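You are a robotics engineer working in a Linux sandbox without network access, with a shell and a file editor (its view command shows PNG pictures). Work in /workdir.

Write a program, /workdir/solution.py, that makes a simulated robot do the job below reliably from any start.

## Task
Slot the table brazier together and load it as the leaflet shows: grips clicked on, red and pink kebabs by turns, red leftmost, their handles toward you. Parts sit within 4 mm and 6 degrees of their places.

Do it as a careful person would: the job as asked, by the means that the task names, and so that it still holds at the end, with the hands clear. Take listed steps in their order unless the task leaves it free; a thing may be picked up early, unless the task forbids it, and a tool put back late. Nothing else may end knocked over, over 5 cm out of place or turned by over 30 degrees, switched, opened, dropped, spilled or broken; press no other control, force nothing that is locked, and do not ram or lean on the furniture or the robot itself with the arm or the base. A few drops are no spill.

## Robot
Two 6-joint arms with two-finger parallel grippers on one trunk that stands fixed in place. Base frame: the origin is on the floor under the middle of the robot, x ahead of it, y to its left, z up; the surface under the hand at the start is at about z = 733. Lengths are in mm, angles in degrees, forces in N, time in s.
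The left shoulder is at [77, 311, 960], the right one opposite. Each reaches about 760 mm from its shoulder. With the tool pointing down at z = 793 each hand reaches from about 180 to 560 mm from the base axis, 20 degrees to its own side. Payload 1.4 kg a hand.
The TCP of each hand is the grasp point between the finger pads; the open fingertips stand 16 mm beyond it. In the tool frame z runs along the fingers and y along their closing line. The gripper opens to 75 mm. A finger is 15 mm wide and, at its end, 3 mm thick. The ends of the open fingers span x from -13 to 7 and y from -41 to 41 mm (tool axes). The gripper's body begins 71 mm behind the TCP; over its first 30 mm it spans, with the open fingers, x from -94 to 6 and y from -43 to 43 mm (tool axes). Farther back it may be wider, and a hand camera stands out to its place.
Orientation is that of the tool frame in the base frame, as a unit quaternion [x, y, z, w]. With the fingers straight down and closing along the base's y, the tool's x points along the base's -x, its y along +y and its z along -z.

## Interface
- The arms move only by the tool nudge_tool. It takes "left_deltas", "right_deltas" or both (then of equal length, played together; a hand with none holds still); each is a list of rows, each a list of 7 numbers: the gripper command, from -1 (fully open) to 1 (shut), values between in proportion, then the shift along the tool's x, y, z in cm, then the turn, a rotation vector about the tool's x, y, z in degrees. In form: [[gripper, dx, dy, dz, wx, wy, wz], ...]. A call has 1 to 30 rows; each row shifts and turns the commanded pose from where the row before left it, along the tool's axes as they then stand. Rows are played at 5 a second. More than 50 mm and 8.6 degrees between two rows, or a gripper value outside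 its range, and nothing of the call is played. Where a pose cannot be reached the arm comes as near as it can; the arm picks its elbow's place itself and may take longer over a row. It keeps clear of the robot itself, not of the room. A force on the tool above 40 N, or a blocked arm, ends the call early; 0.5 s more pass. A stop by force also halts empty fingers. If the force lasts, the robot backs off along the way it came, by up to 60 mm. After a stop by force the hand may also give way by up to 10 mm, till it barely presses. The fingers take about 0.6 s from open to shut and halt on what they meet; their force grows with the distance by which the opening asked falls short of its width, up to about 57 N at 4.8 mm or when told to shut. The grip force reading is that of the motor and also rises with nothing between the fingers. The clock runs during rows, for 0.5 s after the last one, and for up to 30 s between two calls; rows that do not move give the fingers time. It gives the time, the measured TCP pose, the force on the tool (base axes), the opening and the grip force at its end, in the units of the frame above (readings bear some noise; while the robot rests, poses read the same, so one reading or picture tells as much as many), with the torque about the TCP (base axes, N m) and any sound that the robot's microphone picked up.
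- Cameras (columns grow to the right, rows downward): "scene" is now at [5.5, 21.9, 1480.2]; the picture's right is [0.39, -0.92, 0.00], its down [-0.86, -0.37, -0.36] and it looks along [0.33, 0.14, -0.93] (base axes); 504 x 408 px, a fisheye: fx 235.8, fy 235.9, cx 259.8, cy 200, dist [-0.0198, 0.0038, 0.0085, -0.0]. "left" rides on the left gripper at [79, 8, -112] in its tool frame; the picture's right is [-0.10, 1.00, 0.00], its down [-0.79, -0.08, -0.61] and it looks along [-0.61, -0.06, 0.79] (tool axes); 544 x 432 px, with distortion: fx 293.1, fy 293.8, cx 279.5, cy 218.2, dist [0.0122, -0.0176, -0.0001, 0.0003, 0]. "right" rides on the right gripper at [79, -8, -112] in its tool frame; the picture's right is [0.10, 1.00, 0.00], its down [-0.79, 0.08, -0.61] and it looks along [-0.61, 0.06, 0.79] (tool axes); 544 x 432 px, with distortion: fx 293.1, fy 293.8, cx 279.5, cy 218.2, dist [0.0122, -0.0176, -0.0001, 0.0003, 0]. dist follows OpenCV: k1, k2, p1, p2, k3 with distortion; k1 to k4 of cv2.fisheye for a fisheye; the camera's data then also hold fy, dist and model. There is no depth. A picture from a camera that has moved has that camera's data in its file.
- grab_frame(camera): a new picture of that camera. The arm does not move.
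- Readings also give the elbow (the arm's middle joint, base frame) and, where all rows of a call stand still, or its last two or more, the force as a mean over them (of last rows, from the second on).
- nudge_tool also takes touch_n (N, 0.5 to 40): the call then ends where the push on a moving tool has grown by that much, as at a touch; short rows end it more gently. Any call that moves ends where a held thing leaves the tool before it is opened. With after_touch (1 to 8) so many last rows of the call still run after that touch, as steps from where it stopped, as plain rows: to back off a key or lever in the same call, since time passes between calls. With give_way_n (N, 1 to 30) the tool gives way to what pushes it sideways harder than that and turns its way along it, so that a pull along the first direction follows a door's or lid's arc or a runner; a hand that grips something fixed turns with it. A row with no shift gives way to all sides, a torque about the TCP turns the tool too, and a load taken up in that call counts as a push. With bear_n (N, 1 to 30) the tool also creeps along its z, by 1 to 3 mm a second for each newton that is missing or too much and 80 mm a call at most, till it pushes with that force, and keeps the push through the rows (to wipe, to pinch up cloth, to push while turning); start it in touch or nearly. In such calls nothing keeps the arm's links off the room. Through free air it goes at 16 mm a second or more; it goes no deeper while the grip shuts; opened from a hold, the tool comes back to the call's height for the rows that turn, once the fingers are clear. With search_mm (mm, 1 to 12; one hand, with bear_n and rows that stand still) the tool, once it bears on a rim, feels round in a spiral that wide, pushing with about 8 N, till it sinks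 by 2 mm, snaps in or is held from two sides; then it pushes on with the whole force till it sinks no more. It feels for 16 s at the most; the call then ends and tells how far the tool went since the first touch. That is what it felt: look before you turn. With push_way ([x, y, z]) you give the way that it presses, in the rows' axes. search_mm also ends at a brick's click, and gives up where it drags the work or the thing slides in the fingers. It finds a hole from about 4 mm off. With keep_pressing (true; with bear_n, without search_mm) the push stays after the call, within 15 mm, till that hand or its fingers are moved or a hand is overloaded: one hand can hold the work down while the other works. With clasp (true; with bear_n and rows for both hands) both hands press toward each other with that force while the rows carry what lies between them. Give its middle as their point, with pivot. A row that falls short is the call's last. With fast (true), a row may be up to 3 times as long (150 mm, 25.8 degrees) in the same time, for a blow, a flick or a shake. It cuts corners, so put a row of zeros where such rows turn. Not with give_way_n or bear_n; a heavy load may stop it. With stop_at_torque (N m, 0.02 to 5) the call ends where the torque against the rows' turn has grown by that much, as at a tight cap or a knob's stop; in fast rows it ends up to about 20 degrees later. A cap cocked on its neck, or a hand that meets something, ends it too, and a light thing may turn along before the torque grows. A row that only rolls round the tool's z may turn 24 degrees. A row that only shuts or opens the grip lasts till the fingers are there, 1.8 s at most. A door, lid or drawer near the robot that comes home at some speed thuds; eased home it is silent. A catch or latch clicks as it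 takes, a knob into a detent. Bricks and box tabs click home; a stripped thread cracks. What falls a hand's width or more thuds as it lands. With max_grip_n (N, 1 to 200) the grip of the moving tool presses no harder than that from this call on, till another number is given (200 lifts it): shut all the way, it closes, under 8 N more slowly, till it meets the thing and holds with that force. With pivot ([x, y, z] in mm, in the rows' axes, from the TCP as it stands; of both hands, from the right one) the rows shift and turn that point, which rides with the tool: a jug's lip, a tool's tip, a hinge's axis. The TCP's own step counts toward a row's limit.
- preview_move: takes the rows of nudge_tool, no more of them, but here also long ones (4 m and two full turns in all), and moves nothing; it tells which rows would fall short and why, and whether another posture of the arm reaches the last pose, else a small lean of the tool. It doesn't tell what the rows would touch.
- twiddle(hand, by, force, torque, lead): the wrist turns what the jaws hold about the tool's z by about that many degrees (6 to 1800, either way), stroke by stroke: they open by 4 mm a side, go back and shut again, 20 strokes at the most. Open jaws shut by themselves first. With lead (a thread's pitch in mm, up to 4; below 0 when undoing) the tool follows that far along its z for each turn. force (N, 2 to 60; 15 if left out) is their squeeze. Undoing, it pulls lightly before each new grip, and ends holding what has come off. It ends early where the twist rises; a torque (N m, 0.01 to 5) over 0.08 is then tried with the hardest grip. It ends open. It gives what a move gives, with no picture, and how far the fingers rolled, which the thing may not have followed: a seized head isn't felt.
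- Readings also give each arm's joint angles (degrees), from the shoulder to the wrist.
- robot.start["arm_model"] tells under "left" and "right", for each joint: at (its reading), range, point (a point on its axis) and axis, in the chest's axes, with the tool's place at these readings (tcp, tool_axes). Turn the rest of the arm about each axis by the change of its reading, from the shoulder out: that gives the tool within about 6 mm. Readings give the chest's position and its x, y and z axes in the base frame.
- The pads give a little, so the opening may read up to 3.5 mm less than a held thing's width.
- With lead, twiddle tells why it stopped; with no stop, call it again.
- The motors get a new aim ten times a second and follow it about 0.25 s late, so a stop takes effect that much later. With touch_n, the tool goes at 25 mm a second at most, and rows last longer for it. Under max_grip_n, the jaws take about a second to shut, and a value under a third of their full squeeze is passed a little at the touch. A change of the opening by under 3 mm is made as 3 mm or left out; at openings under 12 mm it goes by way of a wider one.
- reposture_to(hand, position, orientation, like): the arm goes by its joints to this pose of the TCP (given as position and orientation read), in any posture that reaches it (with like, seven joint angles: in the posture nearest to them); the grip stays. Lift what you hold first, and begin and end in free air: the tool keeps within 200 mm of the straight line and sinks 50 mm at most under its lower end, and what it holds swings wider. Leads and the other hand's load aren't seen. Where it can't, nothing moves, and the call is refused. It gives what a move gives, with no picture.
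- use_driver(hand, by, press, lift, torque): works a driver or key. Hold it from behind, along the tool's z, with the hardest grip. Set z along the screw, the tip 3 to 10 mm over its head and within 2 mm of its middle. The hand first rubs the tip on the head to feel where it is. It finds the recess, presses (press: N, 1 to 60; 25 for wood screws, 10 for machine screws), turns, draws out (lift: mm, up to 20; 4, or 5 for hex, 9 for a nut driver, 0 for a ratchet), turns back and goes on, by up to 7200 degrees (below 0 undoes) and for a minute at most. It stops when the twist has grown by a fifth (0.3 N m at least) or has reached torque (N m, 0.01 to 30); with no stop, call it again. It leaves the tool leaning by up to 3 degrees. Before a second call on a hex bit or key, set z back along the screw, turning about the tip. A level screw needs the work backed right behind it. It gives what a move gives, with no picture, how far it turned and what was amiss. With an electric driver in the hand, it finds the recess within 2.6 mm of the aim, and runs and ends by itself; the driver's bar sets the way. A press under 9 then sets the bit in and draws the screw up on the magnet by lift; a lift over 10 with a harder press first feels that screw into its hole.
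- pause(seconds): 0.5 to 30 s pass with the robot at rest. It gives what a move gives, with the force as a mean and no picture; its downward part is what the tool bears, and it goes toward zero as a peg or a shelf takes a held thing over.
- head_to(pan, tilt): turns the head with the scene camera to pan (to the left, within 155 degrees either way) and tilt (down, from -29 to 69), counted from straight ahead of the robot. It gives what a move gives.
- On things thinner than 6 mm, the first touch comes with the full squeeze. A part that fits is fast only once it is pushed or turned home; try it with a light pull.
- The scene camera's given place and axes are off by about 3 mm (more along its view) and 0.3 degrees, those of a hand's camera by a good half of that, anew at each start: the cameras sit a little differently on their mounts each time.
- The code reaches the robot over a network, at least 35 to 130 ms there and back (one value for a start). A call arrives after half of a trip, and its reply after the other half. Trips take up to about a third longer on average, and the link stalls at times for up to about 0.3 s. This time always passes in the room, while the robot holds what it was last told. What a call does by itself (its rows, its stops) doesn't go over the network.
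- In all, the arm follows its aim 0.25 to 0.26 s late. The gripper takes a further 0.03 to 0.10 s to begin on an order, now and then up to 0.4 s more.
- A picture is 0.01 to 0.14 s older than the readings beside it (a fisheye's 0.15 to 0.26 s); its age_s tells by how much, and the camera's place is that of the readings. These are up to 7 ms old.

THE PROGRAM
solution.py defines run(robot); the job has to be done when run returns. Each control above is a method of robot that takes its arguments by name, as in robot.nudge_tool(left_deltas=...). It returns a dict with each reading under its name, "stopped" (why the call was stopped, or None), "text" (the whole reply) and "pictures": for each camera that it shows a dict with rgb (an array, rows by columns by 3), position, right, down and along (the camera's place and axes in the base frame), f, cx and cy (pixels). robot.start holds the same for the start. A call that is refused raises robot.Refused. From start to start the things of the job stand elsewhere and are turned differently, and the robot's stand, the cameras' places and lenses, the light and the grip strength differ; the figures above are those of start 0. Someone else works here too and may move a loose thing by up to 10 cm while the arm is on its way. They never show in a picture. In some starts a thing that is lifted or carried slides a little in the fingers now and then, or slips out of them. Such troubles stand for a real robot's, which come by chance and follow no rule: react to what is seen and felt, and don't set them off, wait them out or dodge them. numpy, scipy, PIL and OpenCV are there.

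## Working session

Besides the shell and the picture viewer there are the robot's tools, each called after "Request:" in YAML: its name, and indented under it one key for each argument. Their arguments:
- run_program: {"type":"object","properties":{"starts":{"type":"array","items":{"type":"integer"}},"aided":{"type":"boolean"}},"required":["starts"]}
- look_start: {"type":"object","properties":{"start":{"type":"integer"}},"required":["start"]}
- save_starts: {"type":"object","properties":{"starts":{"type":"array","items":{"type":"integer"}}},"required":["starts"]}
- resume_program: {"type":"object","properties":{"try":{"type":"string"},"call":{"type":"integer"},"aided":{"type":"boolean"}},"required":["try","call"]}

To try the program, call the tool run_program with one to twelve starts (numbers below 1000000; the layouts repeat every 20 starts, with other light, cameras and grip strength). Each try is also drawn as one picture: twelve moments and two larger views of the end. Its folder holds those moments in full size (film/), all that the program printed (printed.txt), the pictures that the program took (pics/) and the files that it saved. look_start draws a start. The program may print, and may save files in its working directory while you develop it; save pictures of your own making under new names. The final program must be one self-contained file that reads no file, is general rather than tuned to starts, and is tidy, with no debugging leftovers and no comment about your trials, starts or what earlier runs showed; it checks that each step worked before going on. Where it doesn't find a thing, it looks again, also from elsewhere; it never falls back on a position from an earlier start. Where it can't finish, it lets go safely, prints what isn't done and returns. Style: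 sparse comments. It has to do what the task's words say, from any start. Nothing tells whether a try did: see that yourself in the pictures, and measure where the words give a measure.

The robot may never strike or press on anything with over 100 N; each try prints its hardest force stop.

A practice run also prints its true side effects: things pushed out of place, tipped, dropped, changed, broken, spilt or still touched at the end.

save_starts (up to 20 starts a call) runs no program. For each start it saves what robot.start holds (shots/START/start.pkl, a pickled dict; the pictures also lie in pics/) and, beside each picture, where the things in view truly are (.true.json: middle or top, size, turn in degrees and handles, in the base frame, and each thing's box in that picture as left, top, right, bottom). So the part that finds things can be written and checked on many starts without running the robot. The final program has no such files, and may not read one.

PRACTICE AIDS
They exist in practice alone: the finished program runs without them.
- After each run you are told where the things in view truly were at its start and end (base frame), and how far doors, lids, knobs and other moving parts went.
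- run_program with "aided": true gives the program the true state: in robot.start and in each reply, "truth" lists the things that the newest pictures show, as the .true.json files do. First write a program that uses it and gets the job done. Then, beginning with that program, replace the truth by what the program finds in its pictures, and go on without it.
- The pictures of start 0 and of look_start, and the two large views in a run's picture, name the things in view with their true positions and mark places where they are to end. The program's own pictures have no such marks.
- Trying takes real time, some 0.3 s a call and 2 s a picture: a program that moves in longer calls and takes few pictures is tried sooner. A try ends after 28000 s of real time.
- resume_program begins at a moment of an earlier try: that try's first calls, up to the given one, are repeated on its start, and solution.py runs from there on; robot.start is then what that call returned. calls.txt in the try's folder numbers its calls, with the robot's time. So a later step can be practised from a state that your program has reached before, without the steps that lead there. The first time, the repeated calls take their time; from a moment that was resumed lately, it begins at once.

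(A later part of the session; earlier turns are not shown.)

```bash
cd /workdir; cat src/e_search.py
```

```text
from d_vision import *  # DEV


# ---------------------------------------------------------------- search

BRASS, BARS = ANY, ANY + 1
PALETTE = np.vstack([COLOURS[:ANY] @ METRIC, (-0.25, -0.1, 0.03)])
DECK = np.array([152.0, 412.0, 895.0])
GROUNDS = dict(tray=[WHITE], leaflet=[WHITE, DARK, BARS, BRASS], base=[DARK, BARS, BRASS], grate=[DARK, BARS, BRASS], rack=[BRASS])
TILTS = dict(grip=(0, 90), end_plate=(0, 99), side_plate=(90,))
RAISED = dict(red_kebab=5, pink_kebab=5, base=4, racked_sides=RACK_FLOOR)


def slab(xs, ys, zs, colour):
    return np.array(list(itertools.product(xs, ys, zs)), float), colour


OUTLINES = {kind: [solid for solid in shape.solids if solid[1] != ANY] for kind, shape in SHAPES.items()}
OUTLINES.update(leaflet=OUTLINES["leaflet"][:1], grate=[slab((-114, 114), (-59, 59), (0, 4), BARS)],
                side_plate=[slab((-140, 140), (-1.5, 1.5), (0, 72), BRASS)],
                racked_sides=[slab((-140, 140), (y - 1.5, y + 1.5), (0, 72), BRASS) for y in (0, RACK_PITCH)])


def square(size):
    return np.ones((size, size), np.uint8)


def ramp(value, low, high):
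    return np.clip((value - low) / (high - low), 0, 1)


def table_spots(front, height):
    return np.column_stack(grid(np.arange(front, 840, 5.0), np.arange(-550, 590, 5.0), height))


def paint(mask, view, points):
    uv = view.project(points[points[:, 2] > 15])
    if len(uv) > 2:
        cv2.fillConvexPoly(mask, cv2.convexHull(np.clip(uv, -2000, 2000).round().astype(np.int32)), 1)


def silhouette(belief, view, camera, names, grow):
    mask = np.zeros(view.size[::-1], np.uint8)
    for name in names:
        T, s = inv(camera) @ belief.pose(name), belief.shape(name)
        for _, skin in s.hulls[:s.body if name == view.camera else None]:
            paint(mask, view, carry(T, skin))
    return cv2.dilate(mask, square(2 * grow + 1))


class Snapshot:
    """A picture sorted by colour, with the place that it was taken from."""

    def __init__(self, belief, view):
        self.view, self.pose, self.joints = view, belief.pose(view.key), dict(belief.joints)
        self.hidden = self.mask(belief, HANDS, 4)
        self.paint(self.hidden, np.column_stack(grid((0, DECK[0]), np.linspace(-DECK[1], DECK[1], 9), DECK[2])))
        for hand in set(HANDS) - {view.camera}:
            for ball, radius in zip(arm_spheres(hand, belief.pose(hand)), ARM_RADII):
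                self.paint(self.hidden, ball + np.vstack([np.eye(3), -np.eye(3)]) * radius * 1.2)
        features = view.features - self.wood(self.hidden | self.mask(belief, belief.things))
        light = features[..., 0].copy()
        features[..., 0] = np.clip(light, -0.7, 0.2)
        miss = norm((features[..., None, :] - PALETTE) / (0.2, 0.3, 0.2)) ** 2
        odds = np.exp((miss.min(-1, keepdims=True) - miss) / 2)
        like = list(np.moveaxis(odds / odds.sum(-1, keepdims=True), -1, 0))
        like[DARK] = np.maximum(like[DARK] + like[WHITE] * ramp(light, -0.05, -0.25), ramp(light, -0.45, -0.6) / 2)
        reach = 2 * int(view.focal[0] * 14 / (self.pose[2, 3] - TABLE)) + 1
        like[WHITE] = cv2.morphologyEx(like[WHITE], cv2.MORPH_CLOSE, square(reach + 4))
        _, hue, saturation = np.moveaxis(cv2.blur(features, (3, 3)), -1, 0)
        like[BRASS] = ramp(light, -0.05, -0.18) * ramp(hue, 0.16, 0.04) * ramp(np.abs(saturation), 0.4, 0.25)
        like[BRASS] -= cv2.morphologyEx(like[BRASS], cv2.MORPH_OPEN, square(4 * reach))
        stripes = cv2.blur(np.abs(light - cv2.blur(light, (reach // 2 | 1,) * 2)), (reach, reach))
        like.append(ramp(stripes, 0.05, 0.15) * (cv2.blur(light, (reach, reach)) < -0.3))
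        self.like = np.dstack(like).astype(np.float32)

    def wood(self, covered):
        """The colour of the bare table, as it varies over the picture."""
        features, table = self.view.features, np.zeros_like(covered)
        for y in range(-520, 560, 120):
            self.paint(table, np.column_stack(grid(np.linspace(220, 800, 6), (y, y + 120), TABLE)))
        bare = table > covered
        ground = features[bare] if bare.sum() > 100 else features.reshape(-1, 3)
        wood = np.median(ground[ground[:, 2] >= np.median(ground[:, 2])], 0)
        size = int(self.view.focal[0] * 170 / (self.pose[2, 3] - TABLE))
        for scale in (4 * size, size, size, size):
            weight = (bare * np.exp(-norm((features - wood - (0.08, 0, 0)) / (0.25, 0.2, 0.2)) ** 2) + 1e-4)[..., None]
            sums = np.dstack([weight * np.where(weight > 1e-3, features, wood), weight]).astype(np.float32)
            sums = cv2.blur(cv2.blur(sums, (scale, scale)), (scale, scale))
            wood = sums[..., :3] / sums[..., 3:]
        return wood

    def lookup(self, image, points, outside=0, channel=slice(None)):
        local = carry(inv(self.pose).astype(points.dtype), points)
        uv = np.clip(self.view.project(local) + 1.5, 0, self.view.size + 1).astype(int)
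        return np.pad(image, ((1, 1), (1, 1), (0, 0)), constant_values=outside)[uv[..., 1], uv[..., 0], channel]

    def paint(self, mask, points):
        paint(mask, self.view, carry(inv(self.pose), points))

    def mask(self, belief, names, grow=1):
        return silhouette(belief, self.view, self.pose, names, grow)

    def evidence(self, belief, backdrop=None):
        """For each pixel and colour: 1 where it shows, -1 where it doesn't, 0 where known things leave it open."""
        out = 2 * self.like - 1
        for name in set(belief.things) - {backdrop}:
            kind, colours = belief.things[name].kind, range(BARS + 1)
            covered = self.mask(belief, [name], 2 if kind in GROUNDS else 1) > 0
            out[covered] = np.maximum(out[covered], 0) * ~np.isin(colours, GROUNDS.get(kind, colours))
        out[self.hidden > 0] = 0
        return out


@functools.lru_cache
def faces(kind, count):
    """Points spread evenly over a thing's faces, with the outward area and the colour that each stands for."""
    triangles = [(points[simplex], plane[:3], colour) for points, colour in OUTLINES[kind]
                 for convex in [ConvexHull(points)] for simplex, plane in zip(convex.simplices, convex.equations)]
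    corners, normals, colours = map(np.array, zip(*triangles))
    areas = np.cumsum(norm(np.cross(corners[:, 1] - corners[:, 0], corners[:, 2] - corners[:, 0])) / 2)
    k = np.searchsorted(areas, (np.arange(count) + 0.5) / count * areas[-1])
    shares = np.diff(np.sort(np.outer(np.arange(count), (0.7549, 0.5698)) % 1), prepend=0, append=1)
    return np.einsum("ni,nij->nj", shares, corners[k]), normals[k] * areas[-1] / count, colours[k]


def coverage(shots, kind, poses, count, size=1.0):
    """Area of the thing that lies on its colours less the area that does not, and the whole area, over all views."""
    points, areas, colours = faces(kind, count)
    middle = points.mean(0)
    X = carry(poses, middle + size * (points - middle)).astype(np.float32)
    score = whole = 0
    for shot, evidence in shots:
        facing = np.maximum(unit(carry(inv(poses), shot.pose[None, :3, 3])[:, 0] - middle) @ areas.T, 0) * size ** 2
        score, whole = score + (facing * shot.lookup(evidence, X, channel=colours)).sum(1), whole + facing.sum(1)
    return score, whole


def outline_match(shots, poses, reach):
    """Length of an end plate's outline that lies on edges of the pictures."""
    s = SHAPES["end_plate"].samples
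    s = s[np.abs(s[:, 1] - 1.5) < 0.1]
    sides = carry(poses, np.vstack([s[:, :3] * (1, 0, 1) + k * reach * s[:, 6:9] for k in (-1, 1)])).astype(np.float32)
    total = 0
    for shot, evidence in shots:
        inner, outer = np.split(shot.lookup(np.dstack([shot.view.features, evidence[..., DARK]]), sides), 2, 1)
        total = total + np.tanh(norm((outer - inner)[..., :3]) / 0.3) * (inner[..., 3] > 0) @ s[:, 14]
    return total


def propose(belief, snapshots, kind, rng, free=False, count=3000):
    """Poses in which a thing of this kind best explains the pictures, each with the share of it that shows.
    It rests on the table or, if free, may lean on something."""
    shots = [(shot, shot.evidence(belief, "leaflet" if free else None)) for shot in snapshots]
    corners = np.vstack([points for points, _ in OUTLINES[kind]])
    middle, floor = (corners.min(0) + corners.max(0)) / 2, TABLE + RAISED.get(kind, 0)
    tilts = rng.choice(TILTS.get(kind, [0]), count) + free * rng.normal(0, 25, count) * rng.integers(2, size=count)
    poses = turn("z", rng.uniform(0, 360, count)) @ turn("x", tilts) @ shift(*-middle)
    spots, colour = table_spots(belief.front, floor + middle[2]), OUTLINES[kind][-1][1]
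    odds = np.maximum(sum(shot.lookup(evidence, spots, channel=colour) for shot, evidence in shots), 0) ** 2 + 1e-6
    poses = shift(*spots[rng.choice(len(spots), count, p=odds.astype(float) / odds.astype(float).sum())].T) @ poses
    radius, freedom = norm(corners - middle).max(), np.array([1, 1, free, free, free, 1])
    box = np.array(list(itertools.product(*zip(corners.min(0), corners.max(0)))))
    for scale in (20, 14, 10, 7, 5, 3.5, 2.5, 1.5, 1):
        low = carry(poses, corners)[..., 2].min(1) - floor
        poses = shift(z=(np.clip(low, 0, 25) * free if scale < 20 else 0) - low) @ poses
        score, whole = coverage(shots, kind, poses, 120 if scale > 7 else 400)
        fill = score / whole
        if kind in ("briquette", "grip"):
            score = 1.45 * score - 0.45 * coverage(shots, kind, poses, 120, 1.8)[0]
        if kind == "end_plate":
            score = 0.3 * score + 25 * outline_match(shots, poses, max(2, 0.7 * scale))
        if kind in ("racked_sides", "end_plate"):
            score = score * fill ** 2
        x, y, _ = carry(poses, [middle])[:, 0].T
        order = np.argsort(-score * (x > belief.front) * (np.abs(y - 20) < 570))
        marks, best = carry(poses, box), []
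        while len(order) and len(best) < (30 if scale > 7 else 10):
            best.append(order[0])
            order = order[norm(marks[order] - marks[order[0]]).max(1) > 20]
        if scale == 1:
            return [(poses[k], fill[k]) for k in best if score[k] > 0.6 * score[best[0]] and fill[k] > 0.1]
        seeds = poses[np.repeat(best, 12 + 150 // np.arange(2, len(best) + 2))]
        if free and scale > 3:
            seeds[::4] = seeds[::4] @ shift(z=95) @ turn("y", 180)
        steps = rng.normal(size=(len(seeds), 6)) * freedom * np.repeat((scale, 1.3 * scale / radius / DEG), 3)
        pivots = shift(*carry(seeds, [middle])[:, 0].T)
        poses = np.vstack([poses[best], pivots @ from_vector(steps * rng.uniform(0.2, 1, (len(seeds), 1))) @ inv(pivots) @ seeds])


def is_gone(belief, shot, name):
    """Whether the picture speaks against the thing's believed place more than for it."""
    shots = [(shot, shot.evidence(belief, name))]
    score, whole = coverage(shots, belief.things[name].kind, belief.pose(name)[None], 400)
    FILLS.append(f"{name}:{score[0] / whole[0]:.2f}")  # DEV
    return score[0] < -0.1 * whole[0]
FILLS=[]  # DEV


def enter(belief, name, kind, T, far=5.0, leaning=False):
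    """Puts a thing into the belief at a pose that is good to about `far`."""
    belief.put(name, kind, T, [0.01] * 6)
    angle = far / SHAPES[kind].radius / DEG
    sigma = [far, far, far, angle, angle, angle] if leaning else [far, far, 0.5, 0.3, 0.3, angle]
    belief.loosen(name, sigma, shift(*carry(T, [SHAPES[kind].middle])[0]))


def lay(belief, name, kind, T):
    """Enters a thing found on the table, or the rack with its two side plates. Returns the names to check."""
    if kind != "racked_sides":
        enter(belief, name, kind, T)
        return [name]
    if heading(T) > 0:
        T = T @ shift(0, RACK_PITCH) @ turn("z", 180)
    enter(belief, "rack", "rack", shift(z=-RACK_FLOOR) @ T, 14)
    names = ["side_plate1", "side_plate2"]
    for k, name in enumerate(names):
        belief.put(name, "side_plate", shift(0, k * RACK_PITCH, RACK_FLOOR), [3, 0.7, 0.5, 1, 0.2, 0.4], "rack")
        belief.attach(name, None)
    return names


def adopt(belief, view, name, kind, candidates):
    """Enters a thing at the candidate pose whose edges agree best with the picture. Returns whether any did."""
    trials = []
    for T, fill in candidates:
        trial = copy.deepcopy(belief)
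        score = fill + fit(trial, view, lay(trial, name, kind, T), 0.45).quality
        trials += [(score, trial)] * int(score > 0.85)
        if score > 1.4:
            break
    if trials:
        vars(belief).update(vars(max(trials, key=lambda trial: trial[0])[1]))
    return bool(trials)


def spot(belief, shot, name, kind, rng):
    return adopt(belief, shot.view, name, kind, propose(belief, [shot], kind, rng)[:4])


def recall(belief, shots, name):
    """Fits a thing in earlier pictures of the hands' cameras. Returns the share of its edges that agree."""
    now, fits = belief.joints, []
    for shot in [shot for shot in shots[::-1] if shot.view.camera in HANDS] * 2:
        belief.joints = shot.joints
        fits.append(fit(belief, shot.view, [name], 0.5))
    belief.joints, fits = now, fits[len(fits) // 2:]
    return sum(f.quality * f.seen for f in fits) / (sum(f.seen for f in fits) + 10)


def place_end_plates(belief, shots, names, rng):
    """Enters the end plates, each in turn with the other one known. Returns how well each agrees."""
    agreement = dict.fromkeys(names, 0.0)
    for name in names * len(names):
        if agreement[name] < 0.55:
            belief.things.pop(name, None)
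            for T, _ in propose(belief, shots, "end_plate", rng, True)[:1]:
                enter(belief, name, "end_plate", T, 5, True)
                agreement[name] = recall(belief, shots, name)
    return agreement


def pocket_side(belief, shot, name):
    """Above 0 if the seams round a grip's pocket show where it is believed to be, below 0 if they show opposite."""
    T = inv(shot.pose) @ belief.pose(name)
    facing = unit(inv(T)[:3, 3] - (0, 0, 13))[1]
    x, z = np.meshgrid(np.arange(-25, 25.1, 0.5), np.arange(2, 24.1, 0.5))
    face = sample(shot.view.log, shot.view.project(carry(T, np.dstack([x, 0 * x + 6.1 * np.sign(facing), z])))).mean(-1)

    def seams(face):
        return np.ptp(face[:15, 13:26].mean(0)) + np.ptp(face[:15, -26:-13].mean(0)) + np.ptp(face[23:34].mean(1))

    return ramp(abs(facing), 0.3, 0.7) * (seams(face) - seams(face[::-1]))


def settle_grip(belief, shots, name):
    """Enters a grip standing or lying, whichever the pictures bear out. Returns whether they leave no doubt."""
    T, trials = belief.pose(name), []
    standing = shift(*carry(T, [(0, 0, 13)])[0, :2], TABLE) @ turn("z", heading(T))
    for rest in (standing, standing @ shift(0, 13, 6.1) @ turn("x", 90)):
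        trial = copy.deepcopy(belief)
        enter(trial, name, "grip", rest, 6)
        agreement = recall(trial, shots, name)
        pocket = np.mean([pocket_side(trial, shot, name) for shot in shots])
        trials.append(SimpleNamespace(pose=trial.pose(name), score=agreement + min(abs(pocket), 0.5) / 3, pocket=pocket))
    best = max(trials, key=lambda trial: trial.score)
    GRIPS[:] = [(round(t.score, 2), round(t.pocket, 2)) for t in trials]  # DEV
    if best.score < 0.5 or abs(trials[0].score - trials[1].score) < 0.12 or best is trials[1] and abs(best.pocket) < 0.2:
        return False
    enter(belief, name, "grip", best.pose @ shift(z=26) @ turn("y", 180) if best.pocket < -0.2 else best.pose, 1.5)
    return True
GRIPS=[]  # DEV
```

```bash
cd /workdir; cat src/f_motion.py src/g_looking.py
```

```text
from e_search import *  # DEV


# ---------------------------------------------------------------- motion

class Setback(Exception):
    """A step did not work out; the job looks again and retries."""


class Lost(Setback):
    """A thing is not where it was believed to be."""

    def __init__(self, name):
        super().__init__(f"lost sight of {name}")
        self.name = name


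PARKED = dict(left=np.array([56.0, -25, 28, 80, 0, 0]), right=np.array([-42.0, -25, 28, 80, 0, 0]))
JOINT_FRICTION = np.array([0.03, 0.24, 0.08, 0.22, 0.24, 0.26])
JOINT_GIVE = np.array([0.17, 0.17, 0.17, 4.0, 4.0, 4.0])


def inside(shape, points, reach=60.0):
    """Distance of points from a shape, both in its frame; exact only below `reach`."""
    flat = points.reshape(-1, 3).astype(np.float32)
    out = np.full(len(flat), reach, np.float32)
    near = np.flatnonzero(((flat > shape.corners.min(0) - reach) & (flat < shape.corners.max(0) + reach)).all(1))
    if len(near):
        planes, ends, flat = shape.planes.astype(np.float32), np.cumsum(shape.counts), flat[near].T
        heights = [(planes[a:b, :3] @ flat + planes[a:b, 3:]).max(0) for a, b in zip(ends - shape.counts, ends)]
        out[near] = np.minimum(np.min(heights, 0), reach)
    return out.reshape(points.shape[:-1])


def distance_to(belief, names, points, reach=60.0):
    flat = points.reshape(-1, 3).astype(np.float32)
    low, high, out = flat.min(0), flat.max(0), np.full(len(flat), reach, np.float32)
    for name in names:
        T, s = belief.pose(name), belief.shape(name)
        middle = carry(T, [s.middle])[0]
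        if norm(middle - np.clip(middle, low, high)) < s.radius + reach:
            T = inv(T).astype(np.float32)
            out = np.minimum(out, inside(s, flat @ T[:3, :3].T + T[:3, 3], reach))
    return out.reshape(points.shape[:-1])


def body_room(points):
    """Distance of points from the robot's trunk, deck and shoulders, less the margin that the arms keep."""
    x, y, z = np.moveaxis(points, -1, 0)
    deck = np.max([x - DECK[0] - 12, np.abs(y) - DECK[1] - 12, z - DECK[2] + 8], 0)
    return np.min([np.hypot(x + 10, y) - 90, deck, np.maximum(np.hypot(x - 75, np.abs(y) - 300) - 54, z - 1000)], 0)


def clearance(belief, hand, tools, opening=None, ignore=(), loads=None, reach=40.0, sink=0.0):
    """Least distance of the hand, its arm and what it holds from everything else, for each tool pose."""
    if loads is None:
        loads = {name: belief.relative(name, hand)[0] for name in belief.held(hand)}
    shape = hand_shape(hand, round(belief.opening[hand] if opening is None else opening))
    skin = np.vstack([shape.skin] + [carry(T, belief.shape(name).skin) for name, T in loads.items()])
    points = carry(tools, skin)
    names = [n for n in list(belief.things) + [OTHER[hand]] if n not in ignore and n not in loads]
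    sparse, own = points[..., ::5, :], arm_spheres(hand, tools)
    as_read = carry(forward(hand, belief.solve(hand, tools)[0]), np.vstack([shape.corners, skin[::7]]))
    gaps = [distance_to(belief, names, points, reach), points[..., 2] - belief.floor + sink * (skin[:, 2] > -20),
            body_room(as_read), body_room(own[..., 6:, :]) - ARM_RADII[6:] + 10,
            sparse[..., 1] - belief.fence[0], belief.fence[1] - sparse[..., 1], own[..., 1] - ARM_RADII - belief.fence[0],
            distance_to(belief, names, own, reach + 55) - ARM_RADII, own[..., 2] - ARM_RADII - TABLE,
            norm(sparse[..., None, :] - own[..., None, :2, :]).min(-1) - 35]
    if reach < 20:
        theirs = np.vstack([carry(belief.pose(name), belief.shape(name).skin) for name in names])
        theirs = theirs[norm(theirs[:, None] - tools[..., :3, 3].reshape(-1, 3)[::7]).min(1) < 200]
        gaps += [inside(shape, carry(inv(tools), theirs), reach)] * (len(theirs) > 0)
    if OTHER[hand] not in ignore:
        other = arm_spheres(OTHER[hand], belief.pose(OTHER[hand]))
        gaps += [(norm(sparse[..., None, :] - other) - ARM_RADII).min(-1),
                 (norm(own[..., None, :] - other) - ARM_RADII - ARM_RADII[:, None]).min(-1)]
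    return np.min([g.min(-1) for g in gaps], 0)


def effort(hand, a, b):
    """Roughly the seconds that a move between two sets of joint angles takes."""
    A, B = forward(hand, a), forward(hand, b)
    return np.maximum(norm(A[..., :3, 3] - B[..., :3, 3]) / 200, norm(a - b) / 45)


def plan_path(belief, hand, goal, margin=22.0):
    """Motor angles from here to the goal by a lazy roadmap search, or None."""
    start = belief.joints[hand]
    ends = belief.true_tool(hand, np.array([start, goal]))
    room = clearance(belief, hand, ends)

    def free(joints):
        tools = belief.true_tool(hand, joints)
        away = norm(tools[:, None, :3, 3] - ends[:, :3, 3])
        needed = np.minimum(margin, (room - 2.5 + 0.12 * away).min(1))
        return clearance(belief, hand, tools, reach=margin + 5) >= needed

    def joined(a, b):
        path = np.linspace(a, b, int(effort(hand, a, b) * 12) + 3)[1:-1]
        return free(path[::3]).all() and free(path).all()

    if joined(start, goal):
        return [goal]
    rng = np.random.default_rng(1)
    for count in (60, 250):
        share = np.r_[np.zeros(4), np.ones(4), np.clip(rng.uniform(-0.2, 1.2, count), 0, 1)]
        offsets = np.c_[rng.normal(-20, 50, count), rng.normal(0, 50, count), rng.uniform(0, 220, count)]
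        offsets = np.vstack([np.outer([30, 60, 100, 150] * 2, UP), offsets])
        tilts = np.vstack([np.zeros((8, 6)), np.c_[np.zeros((count, 3)), rng.normal(0, count / 15 + 8, (count, 3))]])
        tools = shift(*offsets.T) @ belief.true_tool(hand, start + share[:, None] * (goal - start)) @ from_vector(tilts)
        nodes, spare = belief.solve(hand, tools)
        nodes = nodes[spare > 2]
        nodes = np.vstack([start, goal, nodes[free(nodes)] if len(nodes) else nodes])
        cost = effort(hand, nodes[:, None], nodes[None]) + 0.3
        cost[0, 1] = cost[1, 0] = np.inf
        checked = set()
        while len(checked) < 150:
            length, before = dijkstra(np.where(np.isfinite(cost), cost, 0), indices=1, return_predecessors=True)
            if not np.isfinite(length[0]):
                break
            route = [0]
            while route[-1] != 1:
                route.append(before[route[-1]])
            for i, j in zip(route, route[1:]):
                if (i, j) not in checked:
                    checked.add((i, j))
                    if not joined(nodes[i], nodes[j]):
                        cost[i, j] = cost[j, i] = np.inf
                        break
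            else:
                return list(nodes[route[1:]])
    return None


class Rig:
    """The robot's arms and cameras, tied to the belief."""

    def __init__(self, robot):
        self.robot, self.belief, self.heard = robot, Belief(), ""
        self.tool, self.lens, self.aim, self.command, self.drag, self.trim, self.asked = ({} for _ in range(7))
        self.take(robot.start)
        for camera, picture in robot.start["pictures"].items():
            self.mount(camera, picture)
        for hand in HANDS:
            self.aim[hand] = self.command[hand] = self.belief.joints[hand]
            self.drag[hand], self.trim[hand], self.asked[hand] = np.zeros(6), np.zeros(6), 75.0

    def take(self, reply):
        self.reply = reply
        self.heard += str(reply.get("heard") or "")
        for hand in HANDS:
            T = shift(*reply[hand + "_position"])
            T[:3, :3] = Rotation.from_quat(reply[hand + "_orientation"]).as_matrix()
            self.tool[hand] = T
            self.belief.read(hand, T, reply[hand + "_grip_width"])
        return reply

    def mount(self, camera, picture):
        C = frame(picture["right"], picture["down"], picture["along"], picture["position"])
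        C[:3, :3] = Rotation.from_matrix(C[:3, :3]).as_matrix()
        if camera in HANDS:
            C = inv(self.tool[camera]) @ C
            if norm(C[:3, 3] - CAMERA_PLACE[camera]) < 4:
                C[:3, 3] = CAMERA_PLACE[camera]
        self.belief.mounts[camera], self.lens[camera] = C, View(camera, picture)

    def picture(self, camera):
        picture = self.robot.grab_frame(camera=camera)["pictures"][camera]
        if camera not in HANDS:
            self.mount(camera, picture)
        return View(camera, picture)

    def play(self, hand, commands, **options):
        """Sends the steps between commanded motor angles as rows. Returns why the move was stopped, or None."""
        far, angle = gap(forward(hand, commands[:-1]), forward(hand, commands[1:]))
        counts = np.maximum(far / 47, angle / 8).astype(int) + 1
        pieces = [np.linspace(a, b, n, False) for a, b, n in zip(commands, commands[1:], counts)]
        poses = forward(hand, np.vstack(pieces + [commands[-1]]))
        steps = to_vector(inv(poses[:-1]) @ poses[1:]) * (0.1, 0.1, 0.1, 1, 1, 1)
        rows = np.c_[np.full(len(steps), 1 - self.asked[hand] / 37.5), steps].tolist()
        for k in range(0, len(rows), 30):
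            try:
                reply = self.take(self.robot.nudge_tool(**{hand + "_deltas": rows[k:k + 30]}, **options))
                stopped = reply["stopped"] or "out of reach" * ("out of reach" in reply["text"])
            except self.robot.Refused:
                stopped = "refused"
            if stopped:
                self.aim[hand] = self.belief.joints[hand]
                self.command[hand] = self.aim[hand] + self.lead(hand, self.aim[hand]) + self.drag[hand]
                return stopped
        return None

    def lead(self, hand, joints):
        """What the command needs beyond the motor angles to bear the load."""
        return self.trim[hand] - JOINT_GIVE * self.belief.torques(hand, joints, links=False)

    def follow(self, hand, path, speed=220.0, contact=False, **options):
        """Moves through motor angles, leading each joint by its friction. In contact the lag is kept."""
        knots = [self.aim[hand]] + list(path)
        dense = np.vstack([np.linspace(a, b, 30)[k > 0:] for k, (a, b) in enumerate(zip(knots, knots[1:]))])
        tools = forward(hand, dense)
        far, angle = gap(tools[:-1], tools[1:])
        rows = np.r_[0, np.cumsum(np.maximum(far / (speed / 5), angle / min(7.0, speed / 15)) + 1e-6)]
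        steps = np.ones(int(rows[-1]) + 1)
        if len(steps) > 2:
            steps = np.r_[0.5, steps, 0.4]
        marks = np.r_[0, np.cumsum(steps), steps.sum()] * rows[-1] / steps.sum()
        joints = np.column_stack([np.interp(marks, rows, column) for column in dense.T])
        drags = [self.drag[hand]]
        for step in np.diff(joints, axis=0):
            drags.append(np.clip(drags[-1] + 4 * step, -JOINT_FRICTION, JOINT_FRICTION))
        commands = joints + drags + self.lead(hand, joints)
        commands[0] = self.command[hand]
        commands[1:] = np.clip(commands[1:], *LIMITS)
        self.aim[hand], self.drag[hand], self.command[hand] = joints[-1], drags[-1], commands[-1]
        stopped = self.play(hand, commands, **options)
        if not contact and not stopped:
            miss = 0.75 * (self.aim[hand] - self.belief.joints[hand])
            self.aim[hand] = self.aim[hand] - miss
            if self.belief.held(hand):
                self.trim[hand] = self.trim[hand] + miss
            else:
                self.command[hand] = self.command[hand] - miss
        return stopped

    def relax(self, hand):
        """Ends all pushing and bearing, so that the hand stays put when it lets go."""
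        self.aim[hand], self.trim[hand], self.drag[hand] = self.belief.joints[hand], np.zeros(6), np.zeros(6)
        self.play(hand, np.linspace(self.command[hand], self.aim[hand], 4))
        self.command[hand] = self.aim[hand]

    def lag(self, hand):
        """How far the tool stands from where it was sent."""
        return self.tool[hand][:3, 3] - forward(hand, self.aim[hand])[:3, 3]

    def settle(self, hand, T, within=1.2, tries=3):
        """Takes out what the soft joints leave between the tool and T."""
        for _ in range(tries):
            A = self.belief.pose(hand)
            if max(norm((A - T)[:3, 3] * (1, 1, 0.5)), 2 * gap(A, T)[1]) < within:
                break
            if self.follow(hand, [self.belief.solve(hand, T)[0]], 60):
                raise Setback("the hand met something")

    def travel(self, hand, goal, margin=22.0):
        """Free move around everything, to motor angles."""
        if norm(goal - self.belief.joints[hand]) < 0.3:
            return
        path = plan_path(self.belief, hand, goal, margin)
        if path is None:
            raise Setback("no way there")
        if self.follow(hand, path, 150 if self.belief.held(hand) else 220):
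            raise Setback("the move was stopped")
        if gap(self.tool[hand], forward(hand, goal))[0] > 20:
            raise Setback("the arm fell short")

    def go(self, hand, T, margin=22.0):
        goal, spare = self.belief.solve(hand, T)
        if spare < 0:
            raise Setback("out of reach")
        self.travel(hand, goal, margin)

    def park(self, hand):
        if norm(PARKED[hand] - self.belief.joints[hand]) > 4:
            self.travel(hand, PARKED[hand])

    def glide(self, hand, T, speed=80.0, within=None, **options):
        """Straight move. Returns why it was stopped, or None."""
        A = self.belief.true_tool(hand, self.aim[hand])
        step = to_vector(inv(A) @ T)
        shares = np.linspace(0, 1, int(norm(step[:3]) / 15 + norm(step[3:]) / 6) + 2)[1:]
        path, spare = self.belief.solve(hand, A @ from_vector(shares[:, None] * step))
        if spare.min() < -1.5:
            raise Setback("out of reach")
        stopped = self.follow(hand, path, speed, **options)
        if within and not stopped:
            self.settle(hand, T, within)
        return stopped

    def jaws(self, hand, opening, force=200):
        self.asked[hand] = float(np.clip(opening, 0, 75))
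        self.play(hand, np.zeros((2, 6)), max_grip_n=force)
        return self.belief.opening[hand]
from f_motion import *  # DEV
def note(*words): pass  # DEV


# ---------------------------------------------------------------- looking

LANDMARKS = ("base", "grate", "briquette", "end_plate", "side_plate", "grip", "tray", "red_kebab", "pink_kebab")


def centre(belief, name):
    return carry(belief.pose(name), [belief.shape(name).middle])[0]


def viewpoints(belief, hand, targets, distances, rng, count=500):
    """Random tool poses from which the hand's camera sees one of the points past the fingers."""
    targets = np.atleast_2d(targets)
    targets = targets[rng.integers(len(targets), size=count)]
    way = targets - shoulder(hand)
    joints = np.zeros((count, 6))
    joints[:, 0] = np.arctan2(way[:, 1], way[:, 0]) / DEG
    joints[:, 3:] = rng.uniform((25, -45, -105), (105, 45, 105), (count, 3))
    tools = forward(hand, joints)
    rays = unit(np.c_[rng.uniform(-0.38, -0.1, count), rng.uniform(-0.2, 0.2, count), np.ones(count)])
    seen = CAMERA_PLACE[hand] + rays * rng.uniform(*distances, (count, 1))
    tools[:, :3, 3] = targets - np.einsum("nij,nj->ni", tools[:, :3, :3], seen)
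    joints, spare = belief.solve(hand, tools)
    return joints[spare > 6]


def doubt_after(belief, view, names, H, root):
    """Log volume of the uncertainty of H x that a picture of these things would leave."""
    information = np.eye(root.shape[1])
    E = visible_edges(belief, view, names)
    if E is not None:
        J = np.einsum("nk,nkr->nr", E.across, linearise(belief, view, E, root)[1])
        information += (J.T * E.count * np.where(norm(E.contrast) > 0, 0.5, 0.15) / E.sigma ** 2) @ J
    A = H @ root
    return np.linalg.slogdet(A @ np.linalg.solve(information, A.T) + 0.04 * np.eye(len(H)))[1] / 2


class Watcher(Rig):
    """Keeps the belief true to the pictures."""

    def __init__(self, robot):
        super().__init__(robot)
        self.rng = np.random.default_rng(0)

    def slack(self, name):
        """How a thing may have moved unnoticed: in the fingers, in its seat or on the table."""
        parent = self.belief.things[name].parent
        if parent in HANDS:
            return [4, 0.5, 4, 1.5, 8, 1.5], self.belief.pose(parent)
        return ([2, 2, 3, 2, 2, 2] if parent else [6, 6, 0.3, 0.3, 0.3, 4]), shift(*centre(self.belief, name))

    def observe(self, camera, focus=(), extra=3):
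        """Takes a picture and fits the things in focus and a few others. Returns the fits by name."""
        self.view = self.picture(camera)
        B, view = self.belief, self.view
        if camera in HANDS and not B.held(camera) and B.spread(view.key, camera)[1] > 0.12:
            fit(B, view, [camera])
        names = B.named(*LANDMARKS)
        E = visible_edges(B, view, names)
        weight = np.zeros(len(names)) if E is None else np.bincount(
            E.owner, E.count * np.where(norm(E.contrast) > 0, 1, 0.3), len(names))
        others = [names[k] for k in np.argsort(-weight) if weight[k] > 6 and names[k] not in focus]
        anchors = [name for name in others if B.things[name].parent not in HANDS]
        if anchors and B.spread(view.key, anchors[0])[3:].max() > 1.0:
            fit(B, view, anchors[:6])
        fits = {name: track(B, view, name) for name in others[:extra]}
        fits.update({name: track(B, view, name, self.slack(name)) for name in focus})
        return fits

    def aim_camera(self, hand, targets, names, H, distances=(230, 330), margin=35.0, tries=14):
        """Takes the hand to where a picture of the named things tells most about H x."""
        B = self.belief
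        joints = viewpoints(B, hand, targets, distances, self.rng)[:90]
        if len(joints):
            joints = joints[clearance(B, hand, B.true_tool(hand, joints), reach=margin + 5) >= margin][:tries]
        variance, axes = np.linalg.eigh(B.P)
        root, here, costs = axes * np.sqrt(np.maximum(variance, 0)), B.joints[hand], []
        for candidate in joints:
            B.joints[hand] = candidate
            costs.append(doubt_after(B, self.lens[hand], names, H, root) + 0.25 * effort(hand, here, candidate))
        B.joints[hand] = here
        for k in np.argsort(costs)[:3]:
            if plan_path(B, hand, joints[k], 0.75 * margin) is not None:
                self.travel(hand, joints[k], 0.75 * margin)
                return True
        return False

    def calibrate(self, hand, views=6):
        """Learns how the arm's readings err, from views of the things on its side of the table."""
        B = self.belief
        names = B.named(*LANDMARKS)
        targets = [centre(B, n) for n in names if (centre(B, n)[1] - 30) * SIDE[hand] > -120]
        H = np.vstack([np.eye(len(B.x))[B.blocks[hand, part]] / np.c_[ARM_ERRORS[part]] * 6
                       for part in ("zero", "sag", "stand")])
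        for k in range(views):
            wary = B.spread(hand)[3:].max() > 1.0
            if self.aim_camera(hand, targets, names, H, (330, 400) if wary else (230, 340), 80 if wary else 45):
                self.observe(hand, extra=6)
        self.park(hand)


COUNTS = dict(leaflet=1, tray=1, base=1, grate=1, rack=1, side_plate=2, red_kebab=3, pink_kebab=3, briquette=2, grip=2,
              end_plate=2)
KINDS = {kind + (str(k + 1) if count > 1 else ""): kind for kind, count in COUNTS.items() for k in range(count)}
TALLEST = TABLE + 132


class Finder(Watcher):
    """Finds the things that the belief lacks."""

    def __init__(self, robot):
        super().__init__(robot)
        self.calibrated, self.inspected = set(), set()

    def missing(self, *kinds):
        return [name for name, kind in KINDS.items() if kind in kinds and name not in self.belief.things]

    def forget(self, name):
        self.belief.things.pop(name, None)
        self.inspected.discard(name)

    def overview(self, pan):
        self.take(self.robot.head_to(pan=pan, tilt=58))
        B = self.belief
        self.view = self.picture("scene")
        for name in B.named("base", "tray"):
            track(B, self.view, name, ([45, 45, 0.3, 0.2, 0.2, 10], shift(*centre(B, name))))
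        shot, spots = Snapshot(B, self.view), table_spots(150, TABLE)
        if not B.things:
            B.front = np.percentile(spots[shot.lookup(shot.like, spots, channel=WOOD) > 0.6, 0], 1) - 8
        for name in B.named("grate", "briquette", "grip", "red_kebab", "pink_kebab", "end_plate"):
            if B.things[name].parent is None and is_gone(B, shot, name):
                self.forget(name)
        note("fills", *FILLS); FILLS.clear()  # DEV
        return shot

    def glance(self, points, shots, distances):
        """Adds a picture of the points by a free hand, from a side that the earlier ones were not taken from."""
        B, options, target = self.belief, [], points.mean(0)
        seen = unit(np.array([B.mounts["scene"][:3, 3]] + [shot.pose[:3, 3] for shot in shots]) - target)
        for hand in [hand for hand in HANDS if not B.held(hand) and target[1] * SIDE[hand] > -150]:
            lens, joints = self.lens[hand], viewpoints(B, hand, target, distances, self.rng, 800)[:200]
            if len(joints):
                tools = B.true_tool(hand, joints)
                cameras = tools @ B.mounts[hand]
                uv = lens.project(carry(inv(cameras), points))
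                shown = (lens.inside(uv, 15) > sample(silhouette(B, lens, B.pose(lens.key), [hand], 8), uv)).mean(1)
                ways = unit(cameras[:, :3, 3] - target)
                novelty = np.minimum(np.arccos((ways @ seen.T).max(1)) / DEG, 25) - 60 * np.maximum(0.8 - ways[:, 2], 0)
                costs = 2 * effort(hand, B.joints[hand], joints) - novelty - 80 * shown - target[1] * SIDE[hand] / 10
                clear = clearance(B, hand, tools, ignore=[OTHER[hand]]) > 30
                options += [(cost, hand, j) for cost, j in zip(costs[clear], joints[clear])]
        for _, hand, joints in sorted(options, key=lambda option: option[0])[:5]:
            if not B.held(OTHER[hand]):
                self.park(OTHER[hand])
            if plan_path(B, hand, joints) is not None:
                self.travel(hand, joints)
                self.observe(hand, extra=4)
                shots.append(Snapshot(B, self.view))
                return True
        return False

    def spot_all(self, shot):
        for name, kind in KINDS.items():
            if name not in self.belief.things and kind != "end_plate":
                spot(self.belief, shot, name, "racked_sides" if kind == "rack" else kind, self.rng)

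    def find_end_plates(self, shots):
        """These may stand, lie or lean, also on one another; it takes several views to tell."""
        B, names = self.belief, self.missing("end_plate")
        spots = table_spots(B.front + 20, TABLE + 40)
        dark = shots[0].lookup(cv2.erode(shots[0].evidence(B), square(3)), spots, channel=DARK) > 0.5
        if dark.sum() < 15:
            dark = norm(spots - centre(B, "rack") - (130, 0, 0)) < 120
        for _ in range(4):
            self.glance(self.rng.choice(spots[dark], 60), shots, (300, 420))
        self.shots = shots  # DEV
        agreement = place_end_plates(B, shots, names, self.rng)
        note("end plates", agreement)  # DEV
        self.inspected |= {name for name in names if agreement[name] > 0.33}

    def inspect(self, name):
        """Settles from near whether a grip stands or lies, and which side its pocket is on."""
        B, shots = self.belief, []
        for _ in range(3):
            if not self.glance(carry(B.pose(name), B.shape(name).corners), shots, (190, 250)):
                break
            if len(shots) > 1 and settle_grip(B, shots, name):
                note("pocket", name, GRIPS)  # DEV
                return self.inspected.add(name)
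            note("unsure", name, GRIPS)  # DEV
        raise Lost(name)

    def search(self, *kinds):
        """Looks over the table by the head's camera, and for missing things of these kinds also by the hands'."""
        B, plain = self.belief, set(kinds) - {"end_plate"}
        B.floor = TALLEST
        try:
            for hand in HANDS:
                self.park(hand)
            for pan in (0, 25, -25):
                if pan == 0 or self.missing(*plain):
                    shots = [self.overview(pan)]
                    self.spot_all(shots[0])
            if "tray" in B.things and "rack" in B.things:
                B.fence = np.array([min(B.pose("tray")[1, 3] - 380, -600), B.pose("rack")[1, 3] + 450])
            for hand in sorted(set(HANDS) - self.calibrated, reverse=True):
                self.calibrate(hand)
                self.calibrated.add(hand)
            if self.missing(*kinds):
                self.shut_free_hands()
            for y, x in zip(*grid((330, 0, -330), (320, 600))):
                if self.missing(*plain) and self.glance(np.c_[circle(120, 12, x, y), [TABLE] * 12], shots, (360, 440)):
                    self.spot_all(shots.pop())
            if self.missing(*set(kinds) - plain):
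                self.find_end_plates(shots)
        finally:
            B.floor = TABLE

    def shut_free_hands(self):
        for hand in HANDS:
            if not self.belief.held(hand):
                self.jaws(hand, 4)
```

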